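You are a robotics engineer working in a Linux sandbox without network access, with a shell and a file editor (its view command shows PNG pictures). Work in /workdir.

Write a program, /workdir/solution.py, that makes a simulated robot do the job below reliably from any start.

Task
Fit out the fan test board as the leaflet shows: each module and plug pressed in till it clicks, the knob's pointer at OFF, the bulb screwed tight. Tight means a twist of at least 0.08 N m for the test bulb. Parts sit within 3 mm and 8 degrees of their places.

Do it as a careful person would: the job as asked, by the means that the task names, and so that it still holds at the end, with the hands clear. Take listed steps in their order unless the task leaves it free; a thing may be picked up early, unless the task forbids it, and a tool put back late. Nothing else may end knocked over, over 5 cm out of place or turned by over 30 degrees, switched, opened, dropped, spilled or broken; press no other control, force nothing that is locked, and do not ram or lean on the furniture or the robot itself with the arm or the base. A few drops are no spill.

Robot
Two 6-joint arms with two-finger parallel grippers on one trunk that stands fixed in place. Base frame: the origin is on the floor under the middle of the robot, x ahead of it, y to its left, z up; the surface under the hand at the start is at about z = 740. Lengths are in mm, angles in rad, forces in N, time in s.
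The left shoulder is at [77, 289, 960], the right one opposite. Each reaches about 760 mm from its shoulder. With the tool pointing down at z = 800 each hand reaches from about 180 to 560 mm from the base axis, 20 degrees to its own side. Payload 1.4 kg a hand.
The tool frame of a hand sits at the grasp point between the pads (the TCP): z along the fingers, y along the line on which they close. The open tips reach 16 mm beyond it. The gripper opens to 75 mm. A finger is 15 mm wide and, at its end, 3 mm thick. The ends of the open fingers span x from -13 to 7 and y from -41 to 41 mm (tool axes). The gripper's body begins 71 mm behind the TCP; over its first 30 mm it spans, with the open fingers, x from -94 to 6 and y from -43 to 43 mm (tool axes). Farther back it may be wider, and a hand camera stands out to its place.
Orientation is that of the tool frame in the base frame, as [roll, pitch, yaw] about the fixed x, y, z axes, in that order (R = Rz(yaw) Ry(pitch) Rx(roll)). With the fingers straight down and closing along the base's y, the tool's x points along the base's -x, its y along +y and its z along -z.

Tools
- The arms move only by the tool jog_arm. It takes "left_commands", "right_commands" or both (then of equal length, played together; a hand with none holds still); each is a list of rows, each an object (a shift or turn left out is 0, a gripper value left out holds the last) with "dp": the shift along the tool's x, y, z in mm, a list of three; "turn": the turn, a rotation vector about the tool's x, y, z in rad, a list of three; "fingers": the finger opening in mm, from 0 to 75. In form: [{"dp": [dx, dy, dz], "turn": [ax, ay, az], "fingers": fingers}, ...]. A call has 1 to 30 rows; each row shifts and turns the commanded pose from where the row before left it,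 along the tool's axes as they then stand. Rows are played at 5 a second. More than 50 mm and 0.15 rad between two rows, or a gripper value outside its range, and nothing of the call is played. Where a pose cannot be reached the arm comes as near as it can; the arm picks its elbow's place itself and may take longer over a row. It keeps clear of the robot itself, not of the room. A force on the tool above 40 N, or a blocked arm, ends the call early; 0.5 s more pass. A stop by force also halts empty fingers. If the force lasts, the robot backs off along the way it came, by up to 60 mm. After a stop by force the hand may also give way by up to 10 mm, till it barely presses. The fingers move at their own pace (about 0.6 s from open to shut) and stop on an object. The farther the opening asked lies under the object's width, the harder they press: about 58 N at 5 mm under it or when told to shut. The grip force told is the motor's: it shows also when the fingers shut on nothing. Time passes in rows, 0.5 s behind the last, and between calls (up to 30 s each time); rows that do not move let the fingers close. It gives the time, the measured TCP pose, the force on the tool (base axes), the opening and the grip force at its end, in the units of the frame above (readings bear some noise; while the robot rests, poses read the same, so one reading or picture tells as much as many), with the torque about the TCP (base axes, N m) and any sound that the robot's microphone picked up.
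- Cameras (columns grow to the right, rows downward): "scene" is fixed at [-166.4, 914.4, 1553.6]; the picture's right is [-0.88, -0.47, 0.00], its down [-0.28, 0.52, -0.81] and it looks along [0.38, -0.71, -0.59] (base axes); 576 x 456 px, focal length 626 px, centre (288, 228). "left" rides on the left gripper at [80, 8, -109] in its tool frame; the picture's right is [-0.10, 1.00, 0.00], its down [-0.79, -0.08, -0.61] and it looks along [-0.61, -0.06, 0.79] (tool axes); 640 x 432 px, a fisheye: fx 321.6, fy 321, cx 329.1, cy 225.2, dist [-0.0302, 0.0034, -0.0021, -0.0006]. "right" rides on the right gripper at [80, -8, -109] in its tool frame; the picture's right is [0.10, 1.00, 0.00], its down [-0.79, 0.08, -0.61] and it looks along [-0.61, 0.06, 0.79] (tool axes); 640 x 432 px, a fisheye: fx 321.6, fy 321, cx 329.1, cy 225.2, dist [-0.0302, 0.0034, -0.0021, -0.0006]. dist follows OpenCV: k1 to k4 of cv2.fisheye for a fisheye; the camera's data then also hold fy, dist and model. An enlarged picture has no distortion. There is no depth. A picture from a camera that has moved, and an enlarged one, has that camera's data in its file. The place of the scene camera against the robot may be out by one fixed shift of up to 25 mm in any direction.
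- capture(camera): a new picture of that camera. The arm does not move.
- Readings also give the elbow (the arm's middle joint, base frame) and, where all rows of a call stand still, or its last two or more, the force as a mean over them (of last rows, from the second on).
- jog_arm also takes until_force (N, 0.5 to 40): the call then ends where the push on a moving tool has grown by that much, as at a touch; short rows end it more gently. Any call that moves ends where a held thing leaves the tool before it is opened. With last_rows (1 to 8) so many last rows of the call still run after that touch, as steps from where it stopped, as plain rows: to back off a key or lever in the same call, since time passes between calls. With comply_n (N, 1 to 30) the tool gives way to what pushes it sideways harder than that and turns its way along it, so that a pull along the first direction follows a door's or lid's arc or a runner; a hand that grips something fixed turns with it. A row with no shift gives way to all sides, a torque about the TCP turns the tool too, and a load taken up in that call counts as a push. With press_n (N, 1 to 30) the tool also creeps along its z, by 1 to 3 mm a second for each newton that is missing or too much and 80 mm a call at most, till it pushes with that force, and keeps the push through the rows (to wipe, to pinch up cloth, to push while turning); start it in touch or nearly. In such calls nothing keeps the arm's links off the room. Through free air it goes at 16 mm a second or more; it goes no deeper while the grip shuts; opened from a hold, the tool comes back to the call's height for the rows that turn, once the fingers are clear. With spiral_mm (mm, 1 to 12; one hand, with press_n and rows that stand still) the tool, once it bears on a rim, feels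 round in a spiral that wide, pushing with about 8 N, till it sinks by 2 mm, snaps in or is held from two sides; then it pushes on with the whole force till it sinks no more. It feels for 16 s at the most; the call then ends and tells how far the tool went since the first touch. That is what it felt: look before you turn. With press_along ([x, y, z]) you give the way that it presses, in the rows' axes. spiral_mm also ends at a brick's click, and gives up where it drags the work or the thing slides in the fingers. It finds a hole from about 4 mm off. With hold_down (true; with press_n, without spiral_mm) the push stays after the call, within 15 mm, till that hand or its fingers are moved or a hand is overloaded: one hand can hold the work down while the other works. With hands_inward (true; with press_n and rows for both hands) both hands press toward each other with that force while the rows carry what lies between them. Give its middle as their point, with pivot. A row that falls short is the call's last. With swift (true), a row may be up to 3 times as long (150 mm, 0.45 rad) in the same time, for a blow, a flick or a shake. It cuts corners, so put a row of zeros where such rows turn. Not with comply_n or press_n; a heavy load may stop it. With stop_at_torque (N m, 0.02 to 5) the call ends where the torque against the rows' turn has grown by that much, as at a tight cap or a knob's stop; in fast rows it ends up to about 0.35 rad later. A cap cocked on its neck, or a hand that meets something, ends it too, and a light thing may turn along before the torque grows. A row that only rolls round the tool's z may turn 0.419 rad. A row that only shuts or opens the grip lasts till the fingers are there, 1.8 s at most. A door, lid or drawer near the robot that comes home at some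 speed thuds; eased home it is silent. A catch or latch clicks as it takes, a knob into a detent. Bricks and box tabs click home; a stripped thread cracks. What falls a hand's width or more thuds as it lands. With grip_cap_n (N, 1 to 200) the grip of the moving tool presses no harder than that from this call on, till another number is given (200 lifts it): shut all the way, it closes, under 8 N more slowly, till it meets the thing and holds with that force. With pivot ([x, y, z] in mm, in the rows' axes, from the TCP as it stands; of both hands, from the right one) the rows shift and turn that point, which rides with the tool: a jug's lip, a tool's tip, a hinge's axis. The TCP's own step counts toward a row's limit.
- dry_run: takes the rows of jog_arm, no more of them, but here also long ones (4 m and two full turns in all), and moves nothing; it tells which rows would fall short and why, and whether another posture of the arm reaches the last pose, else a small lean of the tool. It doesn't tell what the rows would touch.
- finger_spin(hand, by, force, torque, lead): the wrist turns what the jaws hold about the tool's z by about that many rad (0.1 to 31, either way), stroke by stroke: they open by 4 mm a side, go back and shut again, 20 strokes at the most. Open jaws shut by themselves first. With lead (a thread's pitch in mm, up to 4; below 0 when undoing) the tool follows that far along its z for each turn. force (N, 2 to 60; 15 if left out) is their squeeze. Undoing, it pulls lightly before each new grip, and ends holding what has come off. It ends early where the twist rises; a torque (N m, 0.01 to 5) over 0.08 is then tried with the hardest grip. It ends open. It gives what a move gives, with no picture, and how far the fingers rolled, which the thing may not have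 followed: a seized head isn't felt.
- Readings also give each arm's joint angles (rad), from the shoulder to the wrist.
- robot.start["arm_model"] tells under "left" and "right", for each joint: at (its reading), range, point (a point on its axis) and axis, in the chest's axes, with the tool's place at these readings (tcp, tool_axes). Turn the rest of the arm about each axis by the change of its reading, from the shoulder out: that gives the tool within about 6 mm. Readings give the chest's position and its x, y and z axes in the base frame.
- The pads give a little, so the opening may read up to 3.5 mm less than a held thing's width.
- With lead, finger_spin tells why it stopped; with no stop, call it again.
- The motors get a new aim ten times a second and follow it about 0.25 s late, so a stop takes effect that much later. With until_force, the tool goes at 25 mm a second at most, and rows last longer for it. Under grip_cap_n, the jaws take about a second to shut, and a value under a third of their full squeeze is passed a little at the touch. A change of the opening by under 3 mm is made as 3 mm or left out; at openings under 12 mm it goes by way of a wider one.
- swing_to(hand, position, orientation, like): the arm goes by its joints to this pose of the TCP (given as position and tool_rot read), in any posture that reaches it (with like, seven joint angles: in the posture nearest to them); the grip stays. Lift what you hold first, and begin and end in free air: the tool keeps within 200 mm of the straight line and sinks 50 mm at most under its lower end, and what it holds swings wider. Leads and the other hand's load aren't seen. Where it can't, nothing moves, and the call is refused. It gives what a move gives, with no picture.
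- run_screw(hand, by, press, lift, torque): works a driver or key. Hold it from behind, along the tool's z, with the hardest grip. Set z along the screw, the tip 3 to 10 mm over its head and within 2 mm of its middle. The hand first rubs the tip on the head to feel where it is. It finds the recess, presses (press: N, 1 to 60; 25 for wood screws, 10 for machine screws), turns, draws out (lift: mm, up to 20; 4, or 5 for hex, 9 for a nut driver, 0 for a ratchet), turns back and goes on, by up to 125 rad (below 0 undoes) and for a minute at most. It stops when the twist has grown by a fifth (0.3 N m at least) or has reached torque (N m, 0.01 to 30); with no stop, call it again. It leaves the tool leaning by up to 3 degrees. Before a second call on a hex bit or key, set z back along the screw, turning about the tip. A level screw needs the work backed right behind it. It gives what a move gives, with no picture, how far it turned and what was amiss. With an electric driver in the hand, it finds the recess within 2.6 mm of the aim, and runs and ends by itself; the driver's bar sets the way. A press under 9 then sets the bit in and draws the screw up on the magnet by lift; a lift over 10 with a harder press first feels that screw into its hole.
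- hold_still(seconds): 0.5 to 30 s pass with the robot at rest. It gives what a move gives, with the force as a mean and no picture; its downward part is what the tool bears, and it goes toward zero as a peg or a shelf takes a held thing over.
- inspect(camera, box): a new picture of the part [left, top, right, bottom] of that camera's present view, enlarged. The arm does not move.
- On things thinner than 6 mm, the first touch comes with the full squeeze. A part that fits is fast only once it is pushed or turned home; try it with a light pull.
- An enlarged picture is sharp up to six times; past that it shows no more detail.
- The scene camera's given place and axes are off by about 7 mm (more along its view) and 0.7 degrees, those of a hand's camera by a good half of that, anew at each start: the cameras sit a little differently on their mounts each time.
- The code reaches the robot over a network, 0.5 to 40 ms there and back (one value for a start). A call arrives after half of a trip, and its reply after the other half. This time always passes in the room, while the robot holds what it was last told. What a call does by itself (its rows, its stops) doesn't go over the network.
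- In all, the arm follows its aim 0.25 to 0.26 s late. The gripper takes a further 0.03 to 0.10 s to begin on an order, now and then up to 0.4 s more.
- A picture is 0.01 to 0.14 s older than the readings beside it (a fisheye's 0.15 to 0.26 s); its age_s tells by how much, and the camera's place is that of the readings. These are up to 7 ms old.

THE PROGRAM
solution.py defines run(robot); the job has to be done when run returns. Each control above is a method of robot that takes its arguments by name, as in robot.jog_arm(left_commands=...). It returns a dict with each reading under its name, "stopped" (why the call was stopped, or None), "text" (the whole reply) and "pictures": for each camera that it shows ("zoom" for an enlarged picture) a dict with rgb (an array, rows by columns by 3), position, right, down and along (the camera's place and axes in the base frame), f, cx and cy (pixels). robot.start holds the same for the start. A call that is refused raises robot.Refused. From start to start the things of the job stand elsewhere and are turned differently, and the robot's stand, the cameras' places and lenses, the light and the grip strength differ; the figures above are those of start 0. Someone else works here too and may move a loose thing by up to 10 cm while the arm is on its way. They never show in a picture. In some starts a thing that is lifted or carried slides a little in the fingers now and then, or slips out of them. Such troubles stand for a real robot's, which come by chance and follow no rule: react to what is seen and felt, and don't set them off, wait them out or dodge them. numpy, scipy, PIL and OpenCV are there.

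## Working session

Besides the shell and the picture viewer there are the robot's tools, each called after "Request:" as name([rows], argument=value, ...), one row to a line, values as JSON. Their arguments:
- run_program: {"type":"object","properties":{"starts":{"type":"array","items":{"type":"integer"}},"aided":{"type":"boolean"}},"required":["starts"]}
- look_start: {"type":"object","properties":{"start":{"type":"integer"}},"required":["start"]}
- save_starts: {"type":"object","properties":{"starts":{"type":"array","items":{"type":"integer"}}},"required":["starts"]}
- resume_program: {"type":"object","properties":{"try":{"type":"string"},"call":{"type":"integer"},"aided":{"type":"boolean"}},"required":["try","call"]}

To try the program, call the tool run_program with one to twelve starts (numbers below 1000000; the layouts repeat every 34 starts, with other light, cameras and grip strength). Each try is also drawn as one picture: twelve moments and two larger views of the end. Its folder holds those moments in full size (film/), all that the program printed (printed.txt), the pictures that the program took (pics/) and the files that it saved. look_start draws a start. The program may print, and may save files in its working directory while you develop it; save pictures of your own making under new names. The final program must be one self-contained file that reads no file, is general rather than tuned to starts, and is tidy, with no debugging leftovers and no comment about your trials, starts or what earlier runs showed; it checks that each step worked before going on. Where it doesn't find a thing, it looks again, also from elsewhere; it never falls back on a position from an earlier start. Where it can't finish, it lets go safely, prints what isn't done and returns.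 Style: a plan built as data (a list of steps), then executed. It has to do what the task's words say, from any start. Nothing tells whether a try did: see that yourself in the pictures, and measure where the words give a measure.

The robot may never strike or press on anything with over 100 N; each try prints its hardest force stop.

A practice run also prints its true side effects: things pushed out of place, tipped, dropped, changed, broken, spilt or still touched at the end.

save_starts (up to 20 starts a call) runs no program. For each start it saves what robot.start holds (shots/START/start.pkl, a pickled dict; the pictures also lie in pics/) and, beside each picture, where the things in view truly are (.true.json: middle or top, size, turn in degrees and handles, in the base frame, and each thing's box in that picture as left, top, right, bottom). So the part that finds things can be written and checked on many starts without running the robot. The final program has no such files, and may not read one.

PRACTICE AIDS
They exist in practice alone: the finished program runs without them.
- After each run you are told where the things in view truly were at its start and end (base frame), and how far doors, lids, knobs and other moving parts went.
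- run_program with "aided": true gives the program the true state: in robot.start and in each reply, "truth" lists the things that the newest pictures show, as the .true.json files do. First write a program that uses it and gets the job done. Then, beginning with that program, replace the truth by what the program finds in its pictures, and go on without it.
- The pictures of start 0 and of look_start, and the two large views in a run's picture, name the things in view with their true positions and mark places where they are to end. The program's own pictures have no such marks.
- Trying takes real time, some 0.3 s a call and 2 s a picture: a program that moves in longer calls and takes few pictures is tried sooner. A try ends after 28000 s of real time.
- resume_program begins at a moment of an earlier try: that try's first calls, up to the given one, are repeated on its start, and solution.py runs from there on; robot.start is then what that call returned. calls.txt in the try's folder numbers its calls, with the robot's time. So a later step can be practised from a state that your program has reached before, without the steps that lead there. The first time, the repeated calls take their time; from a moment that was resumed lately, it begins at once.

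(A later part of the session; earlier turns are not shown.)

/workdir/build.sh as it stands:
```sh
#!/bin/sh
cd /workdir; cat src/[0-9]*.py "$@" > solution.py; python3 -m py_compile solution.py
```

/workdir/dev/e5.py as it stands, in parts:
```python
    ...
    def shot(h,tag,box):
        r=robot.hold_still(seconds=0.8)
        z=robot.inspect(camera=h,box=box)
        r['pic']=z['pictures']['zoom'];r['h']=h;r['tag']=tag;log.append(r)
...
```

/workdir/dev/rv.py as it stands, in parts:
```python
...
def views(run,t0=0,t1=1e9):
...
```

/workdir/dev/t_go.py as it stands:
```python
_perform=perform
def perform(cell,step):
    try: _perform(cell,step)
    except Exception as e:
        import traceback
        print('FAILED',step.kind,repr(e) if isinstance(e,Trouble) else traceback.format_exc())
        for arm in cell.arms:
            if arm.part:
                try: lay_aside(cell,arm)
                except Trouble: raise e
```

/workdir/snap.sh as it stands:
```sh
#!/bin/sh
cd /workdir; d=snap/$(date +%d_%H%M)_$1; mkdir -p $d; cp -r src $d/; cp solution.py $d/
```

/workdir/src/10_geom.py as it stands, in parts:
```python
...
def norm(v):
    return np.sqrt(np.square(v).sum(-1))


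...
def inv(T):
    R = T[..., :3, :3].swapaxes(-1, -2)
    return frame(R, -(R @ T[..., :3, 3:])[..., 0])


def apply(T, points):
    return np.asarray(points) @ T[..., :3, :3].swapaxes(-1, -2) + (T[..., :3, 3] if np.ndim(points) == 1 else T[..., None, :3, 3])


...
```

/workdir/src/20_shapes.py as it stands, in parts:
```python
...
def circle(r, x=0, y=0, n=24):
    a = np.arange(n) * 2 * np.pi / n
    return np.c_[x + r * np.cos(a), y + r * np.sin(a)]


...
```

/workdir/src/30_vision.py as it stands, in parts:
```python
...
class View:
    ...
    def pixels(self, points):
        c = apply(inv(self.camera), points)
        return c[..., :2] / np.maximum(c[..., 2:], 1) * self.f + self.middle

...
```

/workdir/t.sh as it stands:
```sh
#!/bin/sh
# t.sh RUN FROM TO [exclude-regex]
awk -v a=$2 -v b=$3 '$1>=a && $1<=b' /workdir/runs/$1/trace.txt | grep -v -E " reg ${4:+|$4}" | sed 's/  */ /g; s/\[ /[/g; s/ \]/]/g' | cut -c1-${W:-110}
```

View /workdir/tmp/m.png

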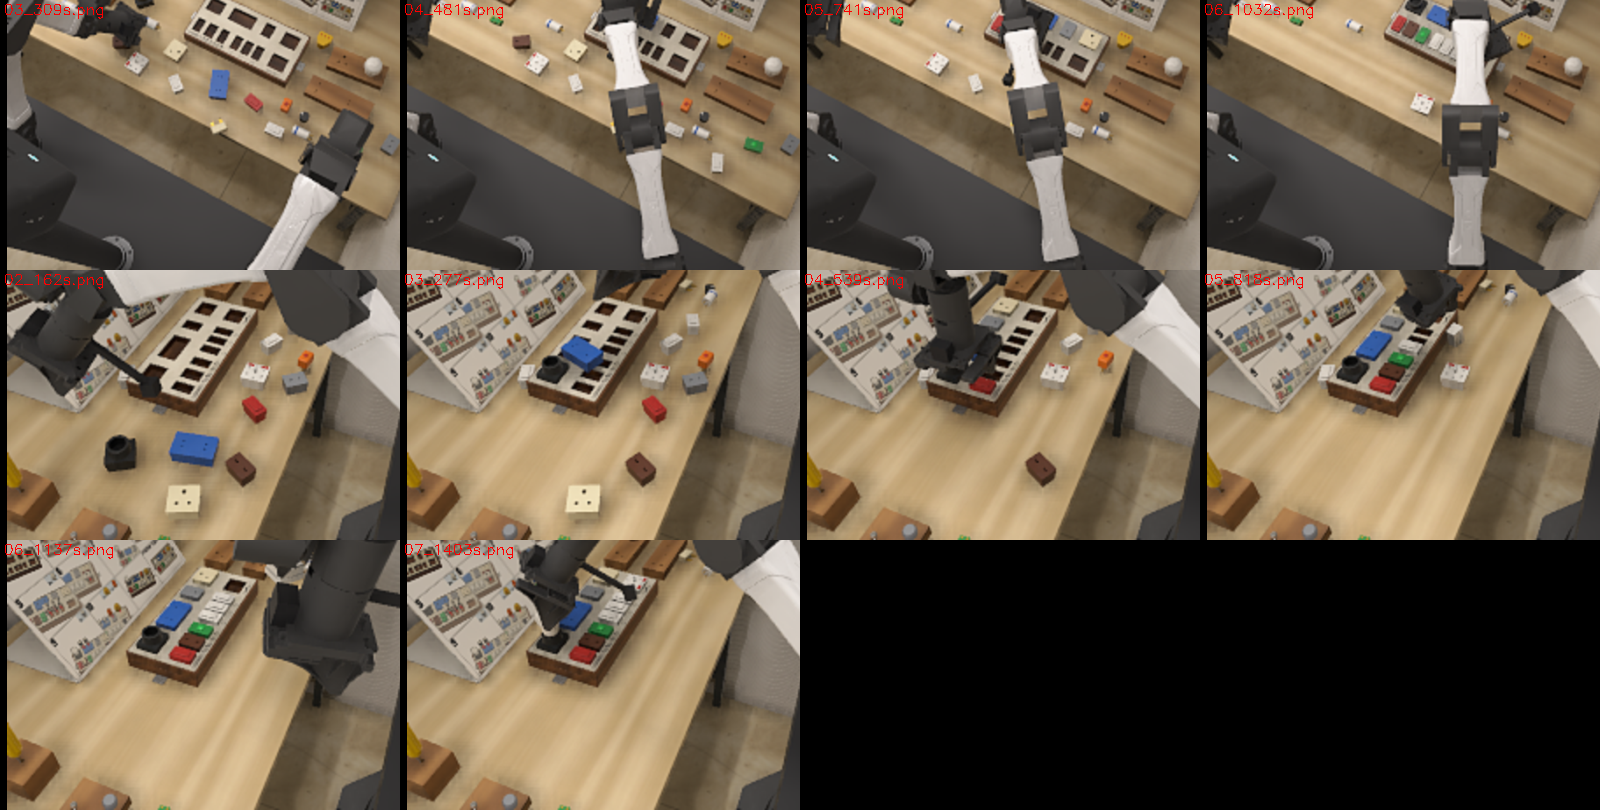

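```bash
cd /workdir; cat dev/rv.py; cat > dev/k5.py <<'E'
"""RUN t0 t1 x y z: crops round a fixed point in all views that show it"""
from dev.rv import *
run=sys.argv[1];t0,t1,x,y,z=map(float,sys.argv[2:7]);ims=[]
L,V=views(run,t0,t1)
for v in V:
    p=np.array([x,y,z]);c=v.pixels(p)
    if apply(inv(v.camera),p)[2]<20 or (c<0).any() or (c>v.size).any(): continue
    r=90*v.f/norm(p-v.eye);M=np.array([[130/r,0,130-c[0]*130/r],[0,130/r,130-c[1]*130/r]]);im=cv2.warpAffine(v.rgb[...,::-1],M,(260,260),flags=cv2.INTER_CUBIC)
    cv2.circle(im,(130,130),30,(0,0,255),1);cv2.putText(im,'%d %s'%(v.shot['time'],v.shot['hand'][0]),(3,14),0,.5,(0,0,255),1);ims.append(im)
ims=ims[:18];ims+=[ims[0]*0]*(-len(ims)%6);cv2.imwrite(os.environ.get('F','tmp/m.png'),np.vstack([np.hstack(ims[i:i+6]) for i in range(0,len(ims),6)]))
E
F=tmp/a.png python3 -m dev.k5 039_start48 560 900 363 34 750; F=tmp/b.png python3 -m dev.k5 039_start7 400 1100 332 -28 747; python3 -c "
import cv2,numpy as np
cv2.imwrite('tmp/m.png',np.vstack([cv2.imread('tmp/a.png'),cv2.imread('tmp/b.png')]))"; ./t.sh 039_start48 595 820 | grep -v "seen \[\|settled\|held\|reg \|leaned\| F " | cut -c1-160
```

```text
"""views of a logged run"""
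from dev.lib import *
def views(run,t0=0,t1=1e9):
    run='/workdir/runs/'+run
    L=pickle.load(open(run+'/log.pkl','rb'));files=sorted(glob.glob(run+'/pics/*_zoom.png'),key=lambda f:int(f.split('/')[-1].split('_')[0]));out=[]
    for m,f in zip(L['shots'],files):
        if t0<=m['time']<=t1:
            j=json.load(open(f[:-3]+'json'));j['rgb']=np.ascontiguousarray(cv2.imread(f)[...,::-1]);j.update(f=m['f'],cx=m['cx'],cy=m['cy'])
            T=m['camera']@inv(Calibration(SIDES[m['hand']],L['errors'][m['hand']]).mount) if 'errors' in L else np.eye(4)
            v=View(j,m['camera'],finger_covers(T,m['gap'],1.0),m['white']);v.shot=m;out.append(v)
    return L,out
def mosaic(views,board,z,low=(-300,-560),high=(380,560),step=1.1):
    X,Y=np.meshgrid(np.arange(high[0],low[0],-step),np.arange(high[1],low[1],-step),indexing='ij')
    P=np.stack([X+board[0,3],Y+board[1,3],np.full_like(X,z)],-1);best=np.zeros(X.shape);im=np.zeros(X.shape+(3,),np.uint8)
    for v in views:
        uv=v.pixels(P).astype(np.float32);w=unit(v.camera[:3,3]-P)[...,2]*((uv>1)&(uv<v.size-2)).all(-1)
        r=cv2.remap(v.rgb,uv,None,cv2.INTER_LINEAR);m=w>best;im[m]=r[m];best[m]=w[m]
    return np.ascontiguousarray(im[...,::-1])
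def survey_views(run):
    L,V=views(run,0,400);V=[v for v in V if not v.shot['parts']];return L,V[19:] if len(V)>=36 else V[-18:]
if __name__=='__main__':
    L,V=survey_views(sys.argv[1]);print(len(V));cv2.imwrite('tmp/m.png',mosaic(V,L['board'],755))
 598 carry ['enter inf', 'hand_over inf', 'put_down 4.1']
 602 !!! CHAOS drop pilot lamp [418. 76. 853.]
 604 HEARD thud
 604 !!! pilot lamp: the pilot lamp has slipped out
 612 vantage 0.61 left [0. 0. 1.] 320.0
 612 found 0 [] missing ['pilot lamp']
 612 found 1 [('pilot lamp', [411.0, -34.0, 761.0])] missing []
 612 pilot lamp right cost 0.7 22@136h w26 
 621 locate 0.80 shown 1.00 [2.3 0.3 -0.9 -0. 0. -0.]
 630 at grip [0.4 1.3 -0.2 1.7 0.7 -0.8] 30.8 26.0
 633 carry ['enter inf', 'hand_over 5.2']
 645 offered 0.87 shown 0.50 [-2.6 -0.5 0.3 -0.2 0.7 -0.1] 49@118h 57@-77
 651 at grip [-0.7 0.8 -0.5 0.7 -0.7 0.9] 53.2 44.0
 652 gap 30.2
 654 !!! pilot lamp: the fingers missed the pilot lamp
 656 carry ['enter inf', 'hand_over 6.5', 'put_down 8.1']
 674 offered 0.84 shown 0.52 [-1.2 -0.1 1.4 0.1 -0.3 0.1] 57@102h 57@-40
 678 at grip [-0.3 1.3 -0.8 0. 0.1 0.1] 53.2 44.0
 688 carry ['enter 0.4']
 713 ===== rocker switch
 713 rocker switch left cost 0.6 22@-62 w26 
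 716 locate 0.83 shown 1.00 [-3.5 1.1 -0.7 -0.7 1.1 0.1]
 722 at grip [-0.1 -0.5 0.5 0.1 -0.1 -0.] 41.8 26.0
 725 carry ['enter 0.3']
 743 missed [-0.9 0.6 -1.3 0.2 0.4 0.1]
 762 ===== rocker switch
 762 rocker switch left cost 0.7 31@-24 w44 
 764 locate 0.82 shown 1.00 [0. 0.3 0.1 0.4 0.9 0.]
 769 at grip [0.9 -0.4 0.5 0.3 -0.6 0.2] 59.5 44.0
 772 carry ['enter 0.6']
 774 !!! CHAOS drop rocker switch [452. 4. 844.]
 775 HEARD thud
 776 !!! rocker switch: the rocker switch has slipped out
 782 vantage 0.37 left [-0. 0. 1.] 320.0
 782 found 0 [] missing ['rocker switch']
 782 seen rocker switch 0.54 0.49 [488. -1. 762.] 0.13 True True
 782 seen rocker switch 0.54 0.49 [488. -1. 762.] 0.13 True True
 782 seen rocker switch 0.49 0.44 [515. 78. 761.] 0.96 False True
 782 found 0 [] missing ['rocker switch']
 797 vantage 0.38 right [-0. 0. 1.] 320.0
 797 found 0 [] missing ['rocker switch']
 797 seen rocker switch 0.54 0.49 [488. -1. 762.] 0.13 True True
 797 seen rocker switch 0.54 0.49 [490. -3. 762.] 0.13 True True
 797 seen rocker switch 0.54 0.49 [488. -1. 762.] 0.13 True True
 797 seen rocker switch 0.49 0.37 [442. 93. 782.] 0.97 True True
 797 seen rocker switch 0.47 0.35 [490. -3. 762.] 0.13 True True
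 797 seen rocker switch 0.49 0.44 [515. 78. 761.] 0.96 False True
 797 seen rocker switch 0.45 0.42 [520. -45. 764.] 0.96 False True
 797 found 0 [] missing ['rocker switch']
 818 vantage 1.10 left [0. 0. 1.] 252.0
 818 found 0 [] missing ['rocker switch']
 818 seen rocker switch 0.54 0.49 [488. -1. 762.] 0.13 True True
 818 seen rocker switch 0.54 0.49 [490. -3. 762.] 0.13 True True
 818 seen rocker switch 0.54 0.49 [488. -1. 762.] 0.13 True True
 818 seen rocker switch 0.49 0.37 [442. 93. 782.] 0.97 True True
 818 seen rocker switch 0.47 0.35 [490. -3. 762.] 0.13 True True
 818 seen rocker switch 0.49 0.44 [515. 78. 761.] 0.96 False True
 818 seen rocker switch 0.45 0.42 [520. -45. 764.] 0.96 False True
 818 seen rocker switch 0.48 0.43 [489. -2. 761.] 0.13 True True
 818 found 0 [] missing ['rocker switch']
```

View /workdir/tmp/m.png

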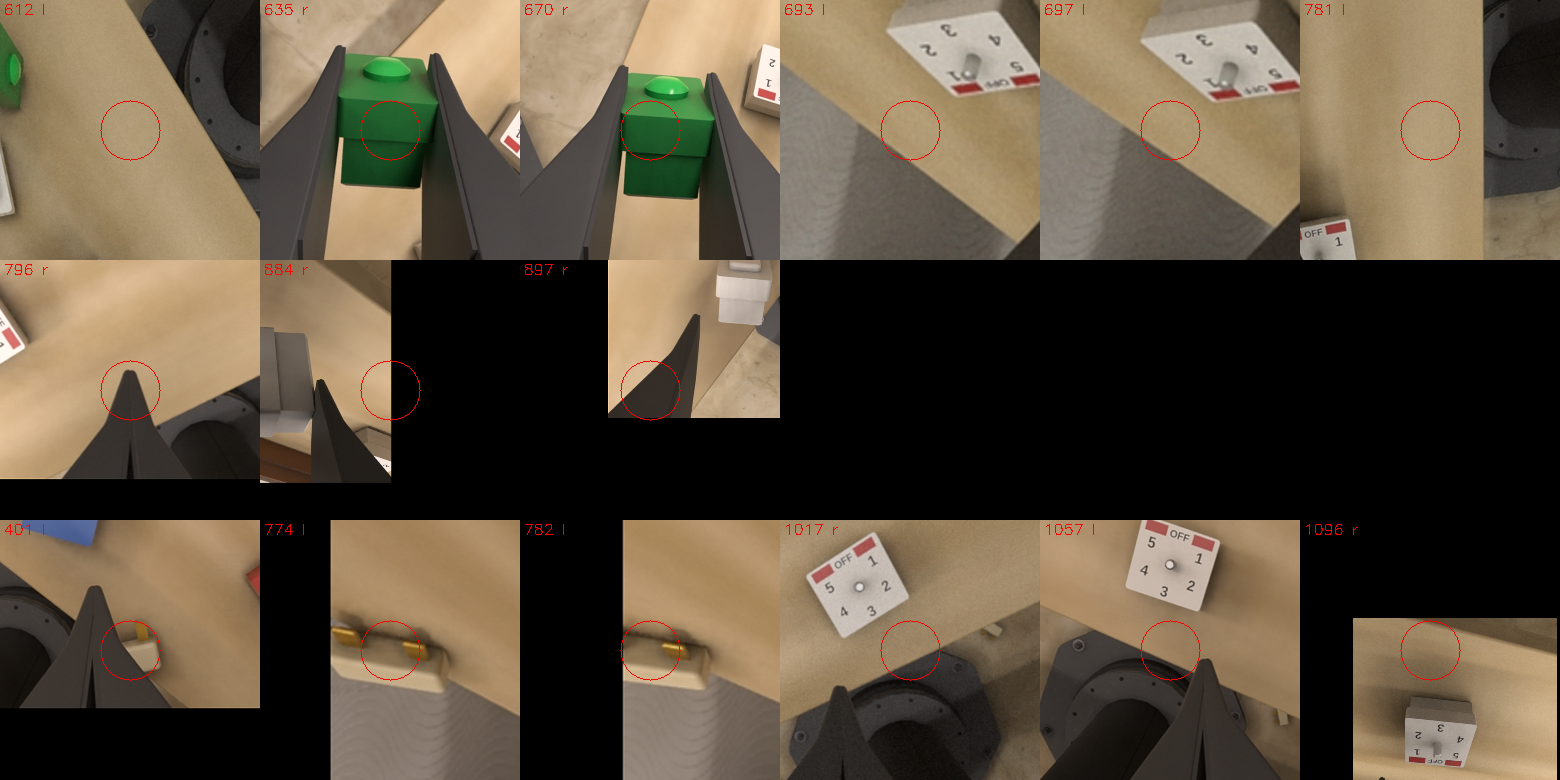

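```bash
cd /workdir; cat src/00_head.py src/20_shapes.py src/30_vision.py src/35_kinematics.py
```

```text
import math
from collections import Counter, namedtuple
from contextlib import suppress
from functools import cache, cached_property, partial

import cv2
import numpy as np
from scipy.sparse.csgraph import dijkstra
from scipy.spatial import ConvexHull
from scipy.spatial.distance import cdist
from scipy.spatial.transform import Rotation

cv2.setNumThreads(1)
OPPONENT = np.array([[0.33, 0.34, 0.33], [1.2, -1.2, 0], [-0.7, -0.7, 1.4]], np.float32)

# ---------------------------------------------------------------- shapes

def circle(r, x=0, y=0, n=24):
    a = np.arange(n) * 2 * np.pi / n
    return np.c_[x + r * np.cos(a), y + r * np.sin(a)]


def rounded(corners, r, inset=0):
    """Outline of a counter-clockwise polygon with corners rounded to radius r."""
    corners = np.asarray(corners, float)
    along = unit(np.roll(corners, -1, 0) - corners)
    outward = np.c_[along[:, 1], -along[:, 0]]
    points = []
    for corner, a, b in zip(corners, np.roll(outward, 1, 0), outward):
        centre = corner - r * (a + b) / (1 + a @ b)
        points += [centre + (r - inset) * unit(a + t * (b - a)) for t in (0, 0.36, 0.64, 1)]
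    return np.array(points)


def rect(w, d, x=0, y=0):
    return np.array([[-w, -d], [w, -d], [w, d], [-w, d]]) / 2 + [x, y]


def at(outline, z):
    return np.c_[outline, np.full(len(outline), z)]


def prism(outline, bottom, top):
    return [at(outline, bottom), at(outline, top)]


def lathe(profile, x=0, y=0, n=24):
    return [at(circle(r, x, y, n), z) for r, z in profile]


def pillow(corners, r, bottom, top, fillet):
    """A prism with rounded corners and filleted top and bottom edges."""
    steps = [(fillet * (1 - math.sin(a)), fillet * (1 - math.cos(a))) for a in np.linspace(0, np.pi / 2, 4)]
    return ([at(rounded(corners, r, i), bottom + h) for i, h in steps]
            + [at(rounded(corners, r, i), top - h) for i, h in steps[::-1]])


class Shape:
    """Convex solids, each lofted through rings, and outlines drawn on them, as sampled edges."""

    def __init__(self, solids, marks=(), spacing=2.0):
        self.hulls, edges = [], []
        for rings in solids:
            a = np.array(rings, float)
            b = np.roll(a, -1, 1)
            sides = unit(np.cross(b[1:] - a[:-1], a[1:] - b[:-1]))
            ends = [sign * unit(np.cross(a[k], b[k]).sum(0)) for sign, k in ((-1, 0), (1, -1))]
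            normals = np.vstack([sides.reshape(-1, 3), ends])
            self.hulls.append(np.c_[normals, (a.reshape(-1, 3) @ normals.T).max(0)])
            faces = np.concatenate([np.broadcast_to(ends[0], a[:1].shape), sides, np.broadcast_to(ends[1], a[:1].shape)])
            for p, q, m, n in ((a, b, faces[:-1], faces[1:]), (a[:-1], a[1:], sides, np.roll(sides, 1, 1))):
                edges.append(np.concatenate([p, q, m, n, (m * n).sum(-1, keepdims=True) < 0.78], -1).reshape(-1, 13))
        for ring, normal in marks:
            normal = np.broadcast_to(normal, ring.shape)
            sides = np.c_[ring, np.roll(ring, -1, 0), normal, normal, np.ones(len(ring))]
            edges.append(sides if len(ring) > 2 else sides[:1])
        edges = np.vstack(edges)
        length = np.linalg.norm(edges[:, 3:6] - edges[:, :3], axis=1)
        count = np.ceil(length / spacing + 0.013).astype(int)
        owner = np.repeat(np.arange(len(edges)), count)
        t = ((np.arange(len(owner)) - (np.cumsum(count) - count)[owner] + 0.5) / count[owner])[:, None]
        edges = edges[owner]
        self.points = edges[:, :3] * (1 - t) + edges[:, 3:6] * t
        self.tangents = unit(edges[:, 3:6] - edges[:, :3])
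        self.faces = edges[:, 6:9], edges[:, 9:12]
        self.sharp = edges[:, 12] > 0
        self.weights = (length / count)[owner]
        self.corners = np.vstack([np.vstack(rings) for rings in solids] or [ring for ring, _ in marks])
        self.low, self.high = self.corners.min(0), self.corners.max(0)
        self.centre = (self.low + self.high) / 2
        self.radius = norm(self.corners - self.centre).max()
        volumes = np.array([ConvexHull(np.vstack(rings)).volume for rings in solids])
        self.volume = volumes.sum()
        self.heart = sum(volume / self.volume * np.vstack(rings).mean(0) for volume, rings in zip(volumes, solids))

    def hides(self, points, eye, margin):
        """Which points lie behind the shape, grown by margin, as seen from eye."""
        hidden = np.zeros(len(points), bool)
        for hull in self.hulls:
            near = points @ hull[:, :3].T - hull[:, 3] - margin
            step = near - (hull[:, :3] @ eye - hull[:, 3] - margin)
            t = near / np.where(abs(step) < 1e-9, 1e-9, step)
            hidden |= np.where(step > 0, t, 0).max(1, initial=0) < np.where(step > 0, 1, t).min(1, initial=1)
        return hidden

    def seen_from(self, eye):
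        """Indices of the edge samples that show from eye, and which of them lie on the outline."""
        rays = eye - self.points
        a, b = ((face * rays).sum(1) > 0 for face in self.faces)
        index = np.flatnonzero((a != b) | (a & self.sharp))
        index = index[~self.hides(self.points[index], eye, -0.12)]
        return index, (a != b)[index]

    def distance(self, points):
        """A lower bound on each point's distance from the shape."""
        return np.concatenate([np.min([(batch @ hull[:, :3].T - hull[:, 3]).max(1) for hull in self.hulls], 0)
                               for batch in np.array_split(points, 1 + len(points) // 3000)])


class Thing:
    """A part or a piece of furniture; pad is the room that is left round it beyond the usual."""

    def __init__(self, kind, pose, shape=None, pad=0.0):
        self.kind, self.pose, self.shape, self.pad = kind, pose, shape or SHAPES[kind], pad

    @property
    def middle(self):
        return apply(self.pose, self.shape.centre)


def unhidden(points, eye, covers, but=None):
    """Which points are hidden from eye by none of the covers: pairs of a thing and the margin round it."""
    good = np.ones(len(points), bool)
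    for thing, margin in covers:
        if thing is not but:
            back, shape = inv(thing.pose), thing.shape
            local, origin = apply(back, points), apply(back, eye)
            rays = local - origin
            t = np.clip(rays @ (shape.centre - origin) / (rays * rays).sum(1), 0, 1)
            near = good & (norm(origin + t[:, None] * rays - shape.centre) < shape.radius + margin)
            if near.any():
                good[near] = ~shape.hides(local[near], origin, margin)
    return good


# ---------------------------------------------------------------- fitting shapes to pictures

class View:
    """An undistorted picture with its camera's pose and the things that may hide part of it."""

    def __init__(self, picture, camera, hand, white):
        self.rgb, self.f, self.white = picture["rgb"], picture["f"], np.float32(white)
        self.middle = np.array([picture["cx"], picture["cy"]]) - 0.5
        self.size = np.array(self.rgb.shape[1::-1])
        self.camera, self.eye, self.hand, self.covers = camera, camera[:3, 3], hand, []
        self.levels, self.maps = {}, {}

    def level(self, k):
        """Brightness and two colour differences, at 1 / 2 ** k of the full size."""
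        if k not in self.levels:
            if k:
                self.levels[k] = cv2.pyrDown(self.level(k - 1))
            else:
                smooth = cv2.GaussianBlur(self.rgb.astype(np.float32), (0, 0), 0.7)
                self.levels[k] = cv2.transform(smooth, OPPONENT)
        return self.levels[k]

    def pixels(self, points):
        c = apply(inv(self.camera), points)
        return c[..., :2] / np.maximum(c[..., 2:], 1) * self.f + self.middle

    def ground(self, uv, z):
        """The points at the height z that show at these pixels."""
        rays = np.concatenate([(uv - self.middle) / self.f, np.ones_like(uv[..., :1])], -1) @ self.camera[:3, :3].T
        return self.eye + rays * ((z - self.eye[2]) / np.minimum(rays[..., 2:], -0.02))

    def shows(self, points, but=None):
        """Which points fall in the picture and are hidden by nothing."""
        uv = self.pixels(points)
        return ((uv > 3) & (uv < self.size - 4)).all(1) & unhidden(points, self.eye, self.hand + self.covers, but)

    def move(self, motion):
        """Puts the camera and its hand elsewhere."""
        self.camera = motion @ self.camera
        self.eye = self.camera[:3, 3]
        for thing, _ in self.hand:
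            thing.pose = motion @ thing.pose

    def edges(self, shape, pose, most, but=None):
        """At most so many evenly spread edge samples of the shape that show, and the share that shows."""
        index, _ = shape.seen_from(apply(inv(pose), self.eye))
        if len(index) > most:
            total = np.cumsum(shape.weights[index])
            index = index[np.searchsorted(total, (np.arange(most) + 0.5) / most * total[-1])]
        good = self.shows(apply(pose, shape.points[index]), but=but)
        return index[good], good.mean() if len(good) else 0.0

    def lines(self, shape, pose, index):
        """Pixels and normals of edge samples, and how a twist of the shape moves them along the normals."""
        T = inv(self.camera) @ pose
        local = shape.points[index]
        c, d = apply(T, local), shape.tangents[index] @ T[:3, :3].T
        flat = c[:, :2] / c[:, 2:]
        along = unit(d[:, :2] - flat * d[:, 2:])
        normal = np.c_[-along[:, 1], along[:, 0]]
        pull = (np.c_[normal, -(normal * flat).sum(1)] * self.f / c[:, 2:]) @ T[:3, :3]
        return flat * self.f + self.middle, normal, np.c_[pull, np.cross(local, pull)]

    def crossings(self, uv, normal, reach):
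        """Offsets and strengths of the picture's edges across each line, within reach pixels."""
        k = int(np.clip(math.floor(math.log2(reach / 7)), 0, 3))
        step = 2 ** k * 0.7
        count = int(reach / step) + 2
        offsets = np.arange(-count, count + 1) * step
        along = np.c_[normal[:, 1], -normal[:, 0]] * 2 ** k * 1.3
        base = uv[:, None] + offsets[:, None] * normal[:, None]
        left, mid, right = (cv2.remap(self.level(k), ((base + s * along[:, None]) / 2 ** k).astype(np.float32), None,
                                      cv2.INTER_LINEAR, borderMode=cv2.BORDER_REPLICATE) for s in (-1, 0, 1))
        profile = (left + mid + right) / 3
        across = np.linalg.norm(profile[:, 2:] - profile[:, :-2], axis=2) / 1.4
        aslant = np.linalg.norm(left - right, axis=2)[:, 2:-2] / 2.6
        a, b, c = across[:, :-2], across[:, 1:-1], across[:, 2:]
        peak = (b > a) & (b >= c)
        fine = np.where(peak, 0.5 * (a - c) / np.minimum(a - 2 * b + c, -1e-9), 0)
        grain = 0.022 * (profile[:, 2:-2, 0] + 14)
        strength = peak * b ** 2 / (b ** 2 + 4 * aslant ** 2 + grain ** 2) * np.sqrt(b / (b.max(1, keepdims=True) + 1e-9))
        return offsets[2:-2] + fine * step, strength


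Fit = namedtuple("Fit", "pose score information shown")


def fit_shape(views, shape, pose, prior, reach, but=None, most=220, riders=()):
    """Refines a pose on the edges in the views, searching reach mm at first.

    prior is the information matrix of pose, in the shape's frame; riders are things that move with it.
    """
    members = [(shape, np.eye(4), but)] + [(t.shape, inv(pose) @ t.pose, t) for t in riders]
    T, score, shown, information = pose, 0.0, 0.0, np.zeros((6, 6))
    for stage, span in enumerate([reach * 0.45 ** k for k in range(6) if reach * 0.45 ** k > 0.55] + [0.5, 0.5]):
        if stage % 2 == 0:
            samples = [[view.edges(s, T @ place, most if s is shape else 90, own) for s, place, own in members] for view in views]
            shown = max(sample[0][1] for sample in samples)
        rows = []
        for view, sample in zip(views, samples):
            lines = [view.lines(s, T @ place, index) for (s, place, _), (index, _) in zip(members, sample)]
            uv, normal = (np.vstack([line[k] for line in lines]) for k in (0, 1))
            if len(uv) >= 8:
                pixels = max(span * view.f / norm(apply(T, shape.centre) - view.eye), 2.2)
                slopes = np.vstack([line[2] @ adjoint(inv(member[1])) for line, member in zip(lines, members)])
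                rows.append((slopes, *view.crossings(uv, normal, pixels * 1.3), pixels / 2))
        if not rows:
            return Fit(T, 0.0, np.zeros((6, 6)), 0.0)
        x, away = np.zeros(6), twist_of(inv(pose) @ T)
        for _ in range(5):
            information, push, hits = np.zeros((6, 6)), np.zeros(6), []
            for slopes, offsets, strength, sigma in rows:
                w = strength * np.exp(-0.5 * ((offsets - (slopes @ x)[:, None]) / sigma) ** 2)
                total = w.sum(1)
                goal = (w * offsets).sum(1) / (total + 1e-9)
                weight = total / (total + 0.2) / (4 * sigma ** 2)
                information += slopes.T @ (slopes * weight[:, None])
                push += slopes.T @ (goal * weight)
                hits.append(w.max(1))
            x = np.linalg.solve(information + prior, push - prior @ away)
        T = T @ twist(x)
        score = float(np.concatenate(hits).mean())
    return Fit(T, score, information, shown)


# ---------------------------------------------------------------- the arms' geometry

SIDES = {"left": 1, "right": -1}
DOWN = np.diag([-1.0, 1.0, -1.0])
JOINT_LOW = np.array([-2.5, -1.45, 0.5, -1.49, 0.1, -2.01])
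JOINT_HIGH = np.array([1.12, 1.98, 2.95, 1.49, 3.04, 2.01])
FOREARM, FOREARM_RISE = math.hypot(245, 60), math.atan2(60, 245)
GEAR_GIVE = np.radians([0, 0.05, 0, 0.31, 0.88, 0])


def chain(side, q):
    """The tool's pose, and a point and the axis of each joint, at the joint angles q."""
    R1 = rz(-side * q[..., 0])
    R2, R3, R4 = (R1 @ ry(q[..., 1:k + 2].sum(-1) - k * np.pi / 2) for k in range(3))
    R6 = R4 @ rx(side * (q[..., 4] - np.pi / 2)) @ rz(side * q[..., 5])
    p1 = np.broadcast_to([60, 300.0 * side, 960], R1.shape[:-1])
    p2 = p1 + 20 * R1[..., 0]
    p3 = p2 + 264 * R2[..., 2]
    p4 = p3 + R3 @ [245, 0, 60]
    p5 = p4 - 74 * R4[..., 2]
    axes = [-side * R1[..., 2], R1[..., 1], R1[..., 1], R1[..., 1], side * R4[..., 0], side * R6[..., 2]]
    return frame(R6 @ DOWN, p5 + R6 @ [-44, 0, -166.3]), np.stack([p1, p2, p3, p4, p5, p5], -2), np.stack(axes, -2)


def angles(side, T):
    """The joint angles, elbow up, that give the tool's pose T; NaN beyond the arm's length."""
    wrist = apply(T, [-44, 0, -166.3]) - [60, 300.0 * side, 960]
    bearing = heading(wrist)
    R = rz(-bearing) @ T[..., :3, :3] @ DOWN
    pitch, roll = np.arctan2(R[..., 0, 2], R[..., 2, 2]), -np.arcsin(np.clip(R[..., 1, 2], -1, 1))
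    spin = heading((rx(-roll) @ ry(-pitch) @ R)[..., 0])
    out, up = norm(wrist[..., :2]) - 20 + 74 * np.sin(pitch), wrist[..., 2] + 74 * np.cos(pitch)
    cosine = (out * out + up * up - 264 ** 2 - FOREARM ** 2) / (2 * 264 * FOREARM)
    bend = np.arccos(np.where(abs(cosine) < 1, cosine, np.nan))
    shoulder = np.arctan2(out, up) - np.arctan2(FOREARM * np.sin(bend), 264 + FOREARM * cosine)
    elbow = bend + FOREARM_RISE
    return np.stack([-side * bearing, shoulder, elbow, wrap(pitch - shoulder - elbow + np.pi), side * roll + np.pi / 2, side * spin], -1)


def jacobian(side, q, point=(0, 0, 0)):
    """How a point of the tool's frame shifts, and the tool turns, with each joint."""
    T, points, axes = chain(side, q)
    return np.concatenate([np.cross(axes, apply(T, point)[..., None, :] - points), axes], -1).swapaxes(-1, -2)


def load(side, q):
    """The torques (N m) of the arm's own weight."""
    T, points, axes = chain(side, q)
    weights = np.triu(np.tile([0, 1.4, 1.0, 0.47, 0.4, 0.8], (6, 1))) * 9.81e-3
    centres = np.concatenate([(points[..., :-1, :] + points[..., 1:, :]) / 2, apply(T, [[-38, 0, -100]])], -2)
    moments = weights @ centres - weights.sum(1)[:, None] * points
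    return axes[..., 1] * moments[..., 0] - axes[..., 0] * moments[..., 1]


def sag(side, q):
    """How far the gears give under that weight."""
    torque = load(side, q)
    return GEAR_GIVE * torque + np.radians([0, 0, 0, 0.11, 0, 0]) * np.tanh(torque / 0.05)


def stretch(q):
    """From 0 to 1, how nearly straight the elbow is."""
    return np.interp(q[..., 2], [0.5, 0.75, 0.95], [1, 0.55, 0])


def pointing(position, yaw=0.0, tilt=0.0):
    """A tool pose with the fingers closing level, leaning by tilt from straight down towards yaw."""
    return frame(rz(yaw) @ ry(-tilt) @ DOWN, position)


class Calibration:
    """What lies between an arm's readings and the truth: joint zeros, camera mount and base."""

    SPREAD = np.r_[np.radians([1.5, 1, 1, 3, 1.5, 1.5]), 2.2, 2.2, 5, np.radians([0.35] * 3), 3, 3, 5, np.radians([0.4, 0.5])]

    def __init__(self, side, errors=np.zeros(17)):
        self.side, self.errors = side, errors
        right, along = unit(np.array([-0.0979 * side, 0.9952, 0])), unit(np.array([-0.6095, -0.06 * side, 0.7905]))
        down = unit(np.cross(along, right))
        self.mount = frame(np.c_[np.cross(down, along), down, along], [80, 8 * side, -109.3]) @ twist(errors[6:12])
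        shoulder = shift(60, 300 * side, 960)
        self.base = shoulder @ twist(np.r_[errors[12:16], errors[16] + math.radians(-1.2), 0]) @ inv(shoulder)

    def tool(self, q):
        return self.base @ chain(self.side, q + self.errors[:6] + sag(self.side, q))[0]

    def joints(self, T):
        """The joint readings at which the tool truly has the pose T; NaN out of reach."""
        q = angles(self.side, inv(self.base) @ T) - self.errors[:6]
        q = q - sag(self.side, q)
        return np.where(((q > JOINT_LOW) & (q < JOINT_HIGH)).all(-1, keepdims=True), q, np.nan)


# The pose in which a hand's camera has seen the board or, with own, the fingers of that hand.
Sighting = namedtuple("Sighting", "hand q seen own information")


def calibrate(sightings, board):
    """Fits both arms' errors and the level board's pose to the sightings."""
    def misfit(hand, errors, moved):
        model = Calibration(SIDES[hand], errors)
        q, seen, own = (np.array([s[k] for s in sightings if s.hand == hand]) for k in (1, 2, 3))
        due = np.where(own[:, None, None], np.eye(4), inv(model.tool(q)) @ board @ frame(rz(moved[3]), moved[:3]))
        return twist_of(inv(model.mount @ seen) @ due)

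    x, step, slop = np.zeros(38), 1e-5, np.radians([0.08, 0.04, 0.04, 0.04, 0.05, 0.05])
    spread = np.r_[Calibration.SPREAD, Calibration.SPREAD, 100, 100, 1e-3, 1]
    for _ in range(8):
        normal, push = np.diag(1 / spread ** 2), -x / spread ** 2
        for k, hand in enumerate(SIDES):
            index = np.r_[np.arange(17) + 17 * k, 34:38]
            r = np.stack([misfit(hand, y[:17], y[17:]) for y in x[index] + np.vstack([np.zeros(21), np.eye(21) * step])], -1)
            for s, off, J in zip([s for s in sightings if s.hand == hand], r[..., 0], (r[..., 1:] - r[..., :1]) / step):
                loose = J[:, :6] @ np.c_[np.diag(slop), np.radians([0, -1, 2, -1, 0, 0]) * (0.72 / s.q[2]) ** 4]
                W = np.linalg.inv(np.linalg.inv(s.information) + loose @ loose.T)
                W = W / (1 + off @ W @ off / 12)
                normal[np.ix_(index, index)] += J.T @ W @ J
                push[index] -= J.T @ W @ off
        x = x + np.linalg.solve(normal, push)
    models = {hand: Calibration(side, x[17 * k:17 * k + 17]) for k, (hand, side) in enumerate(SIDES.items())}
    return models, board @ frame(rz(x[37]), x[34:37])
```

```bash
cd /workdir; ./snap.sh tumble_fixed; ./build.sh dev/t_log.py dev/t_go.py
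```

```text
(no output)
```

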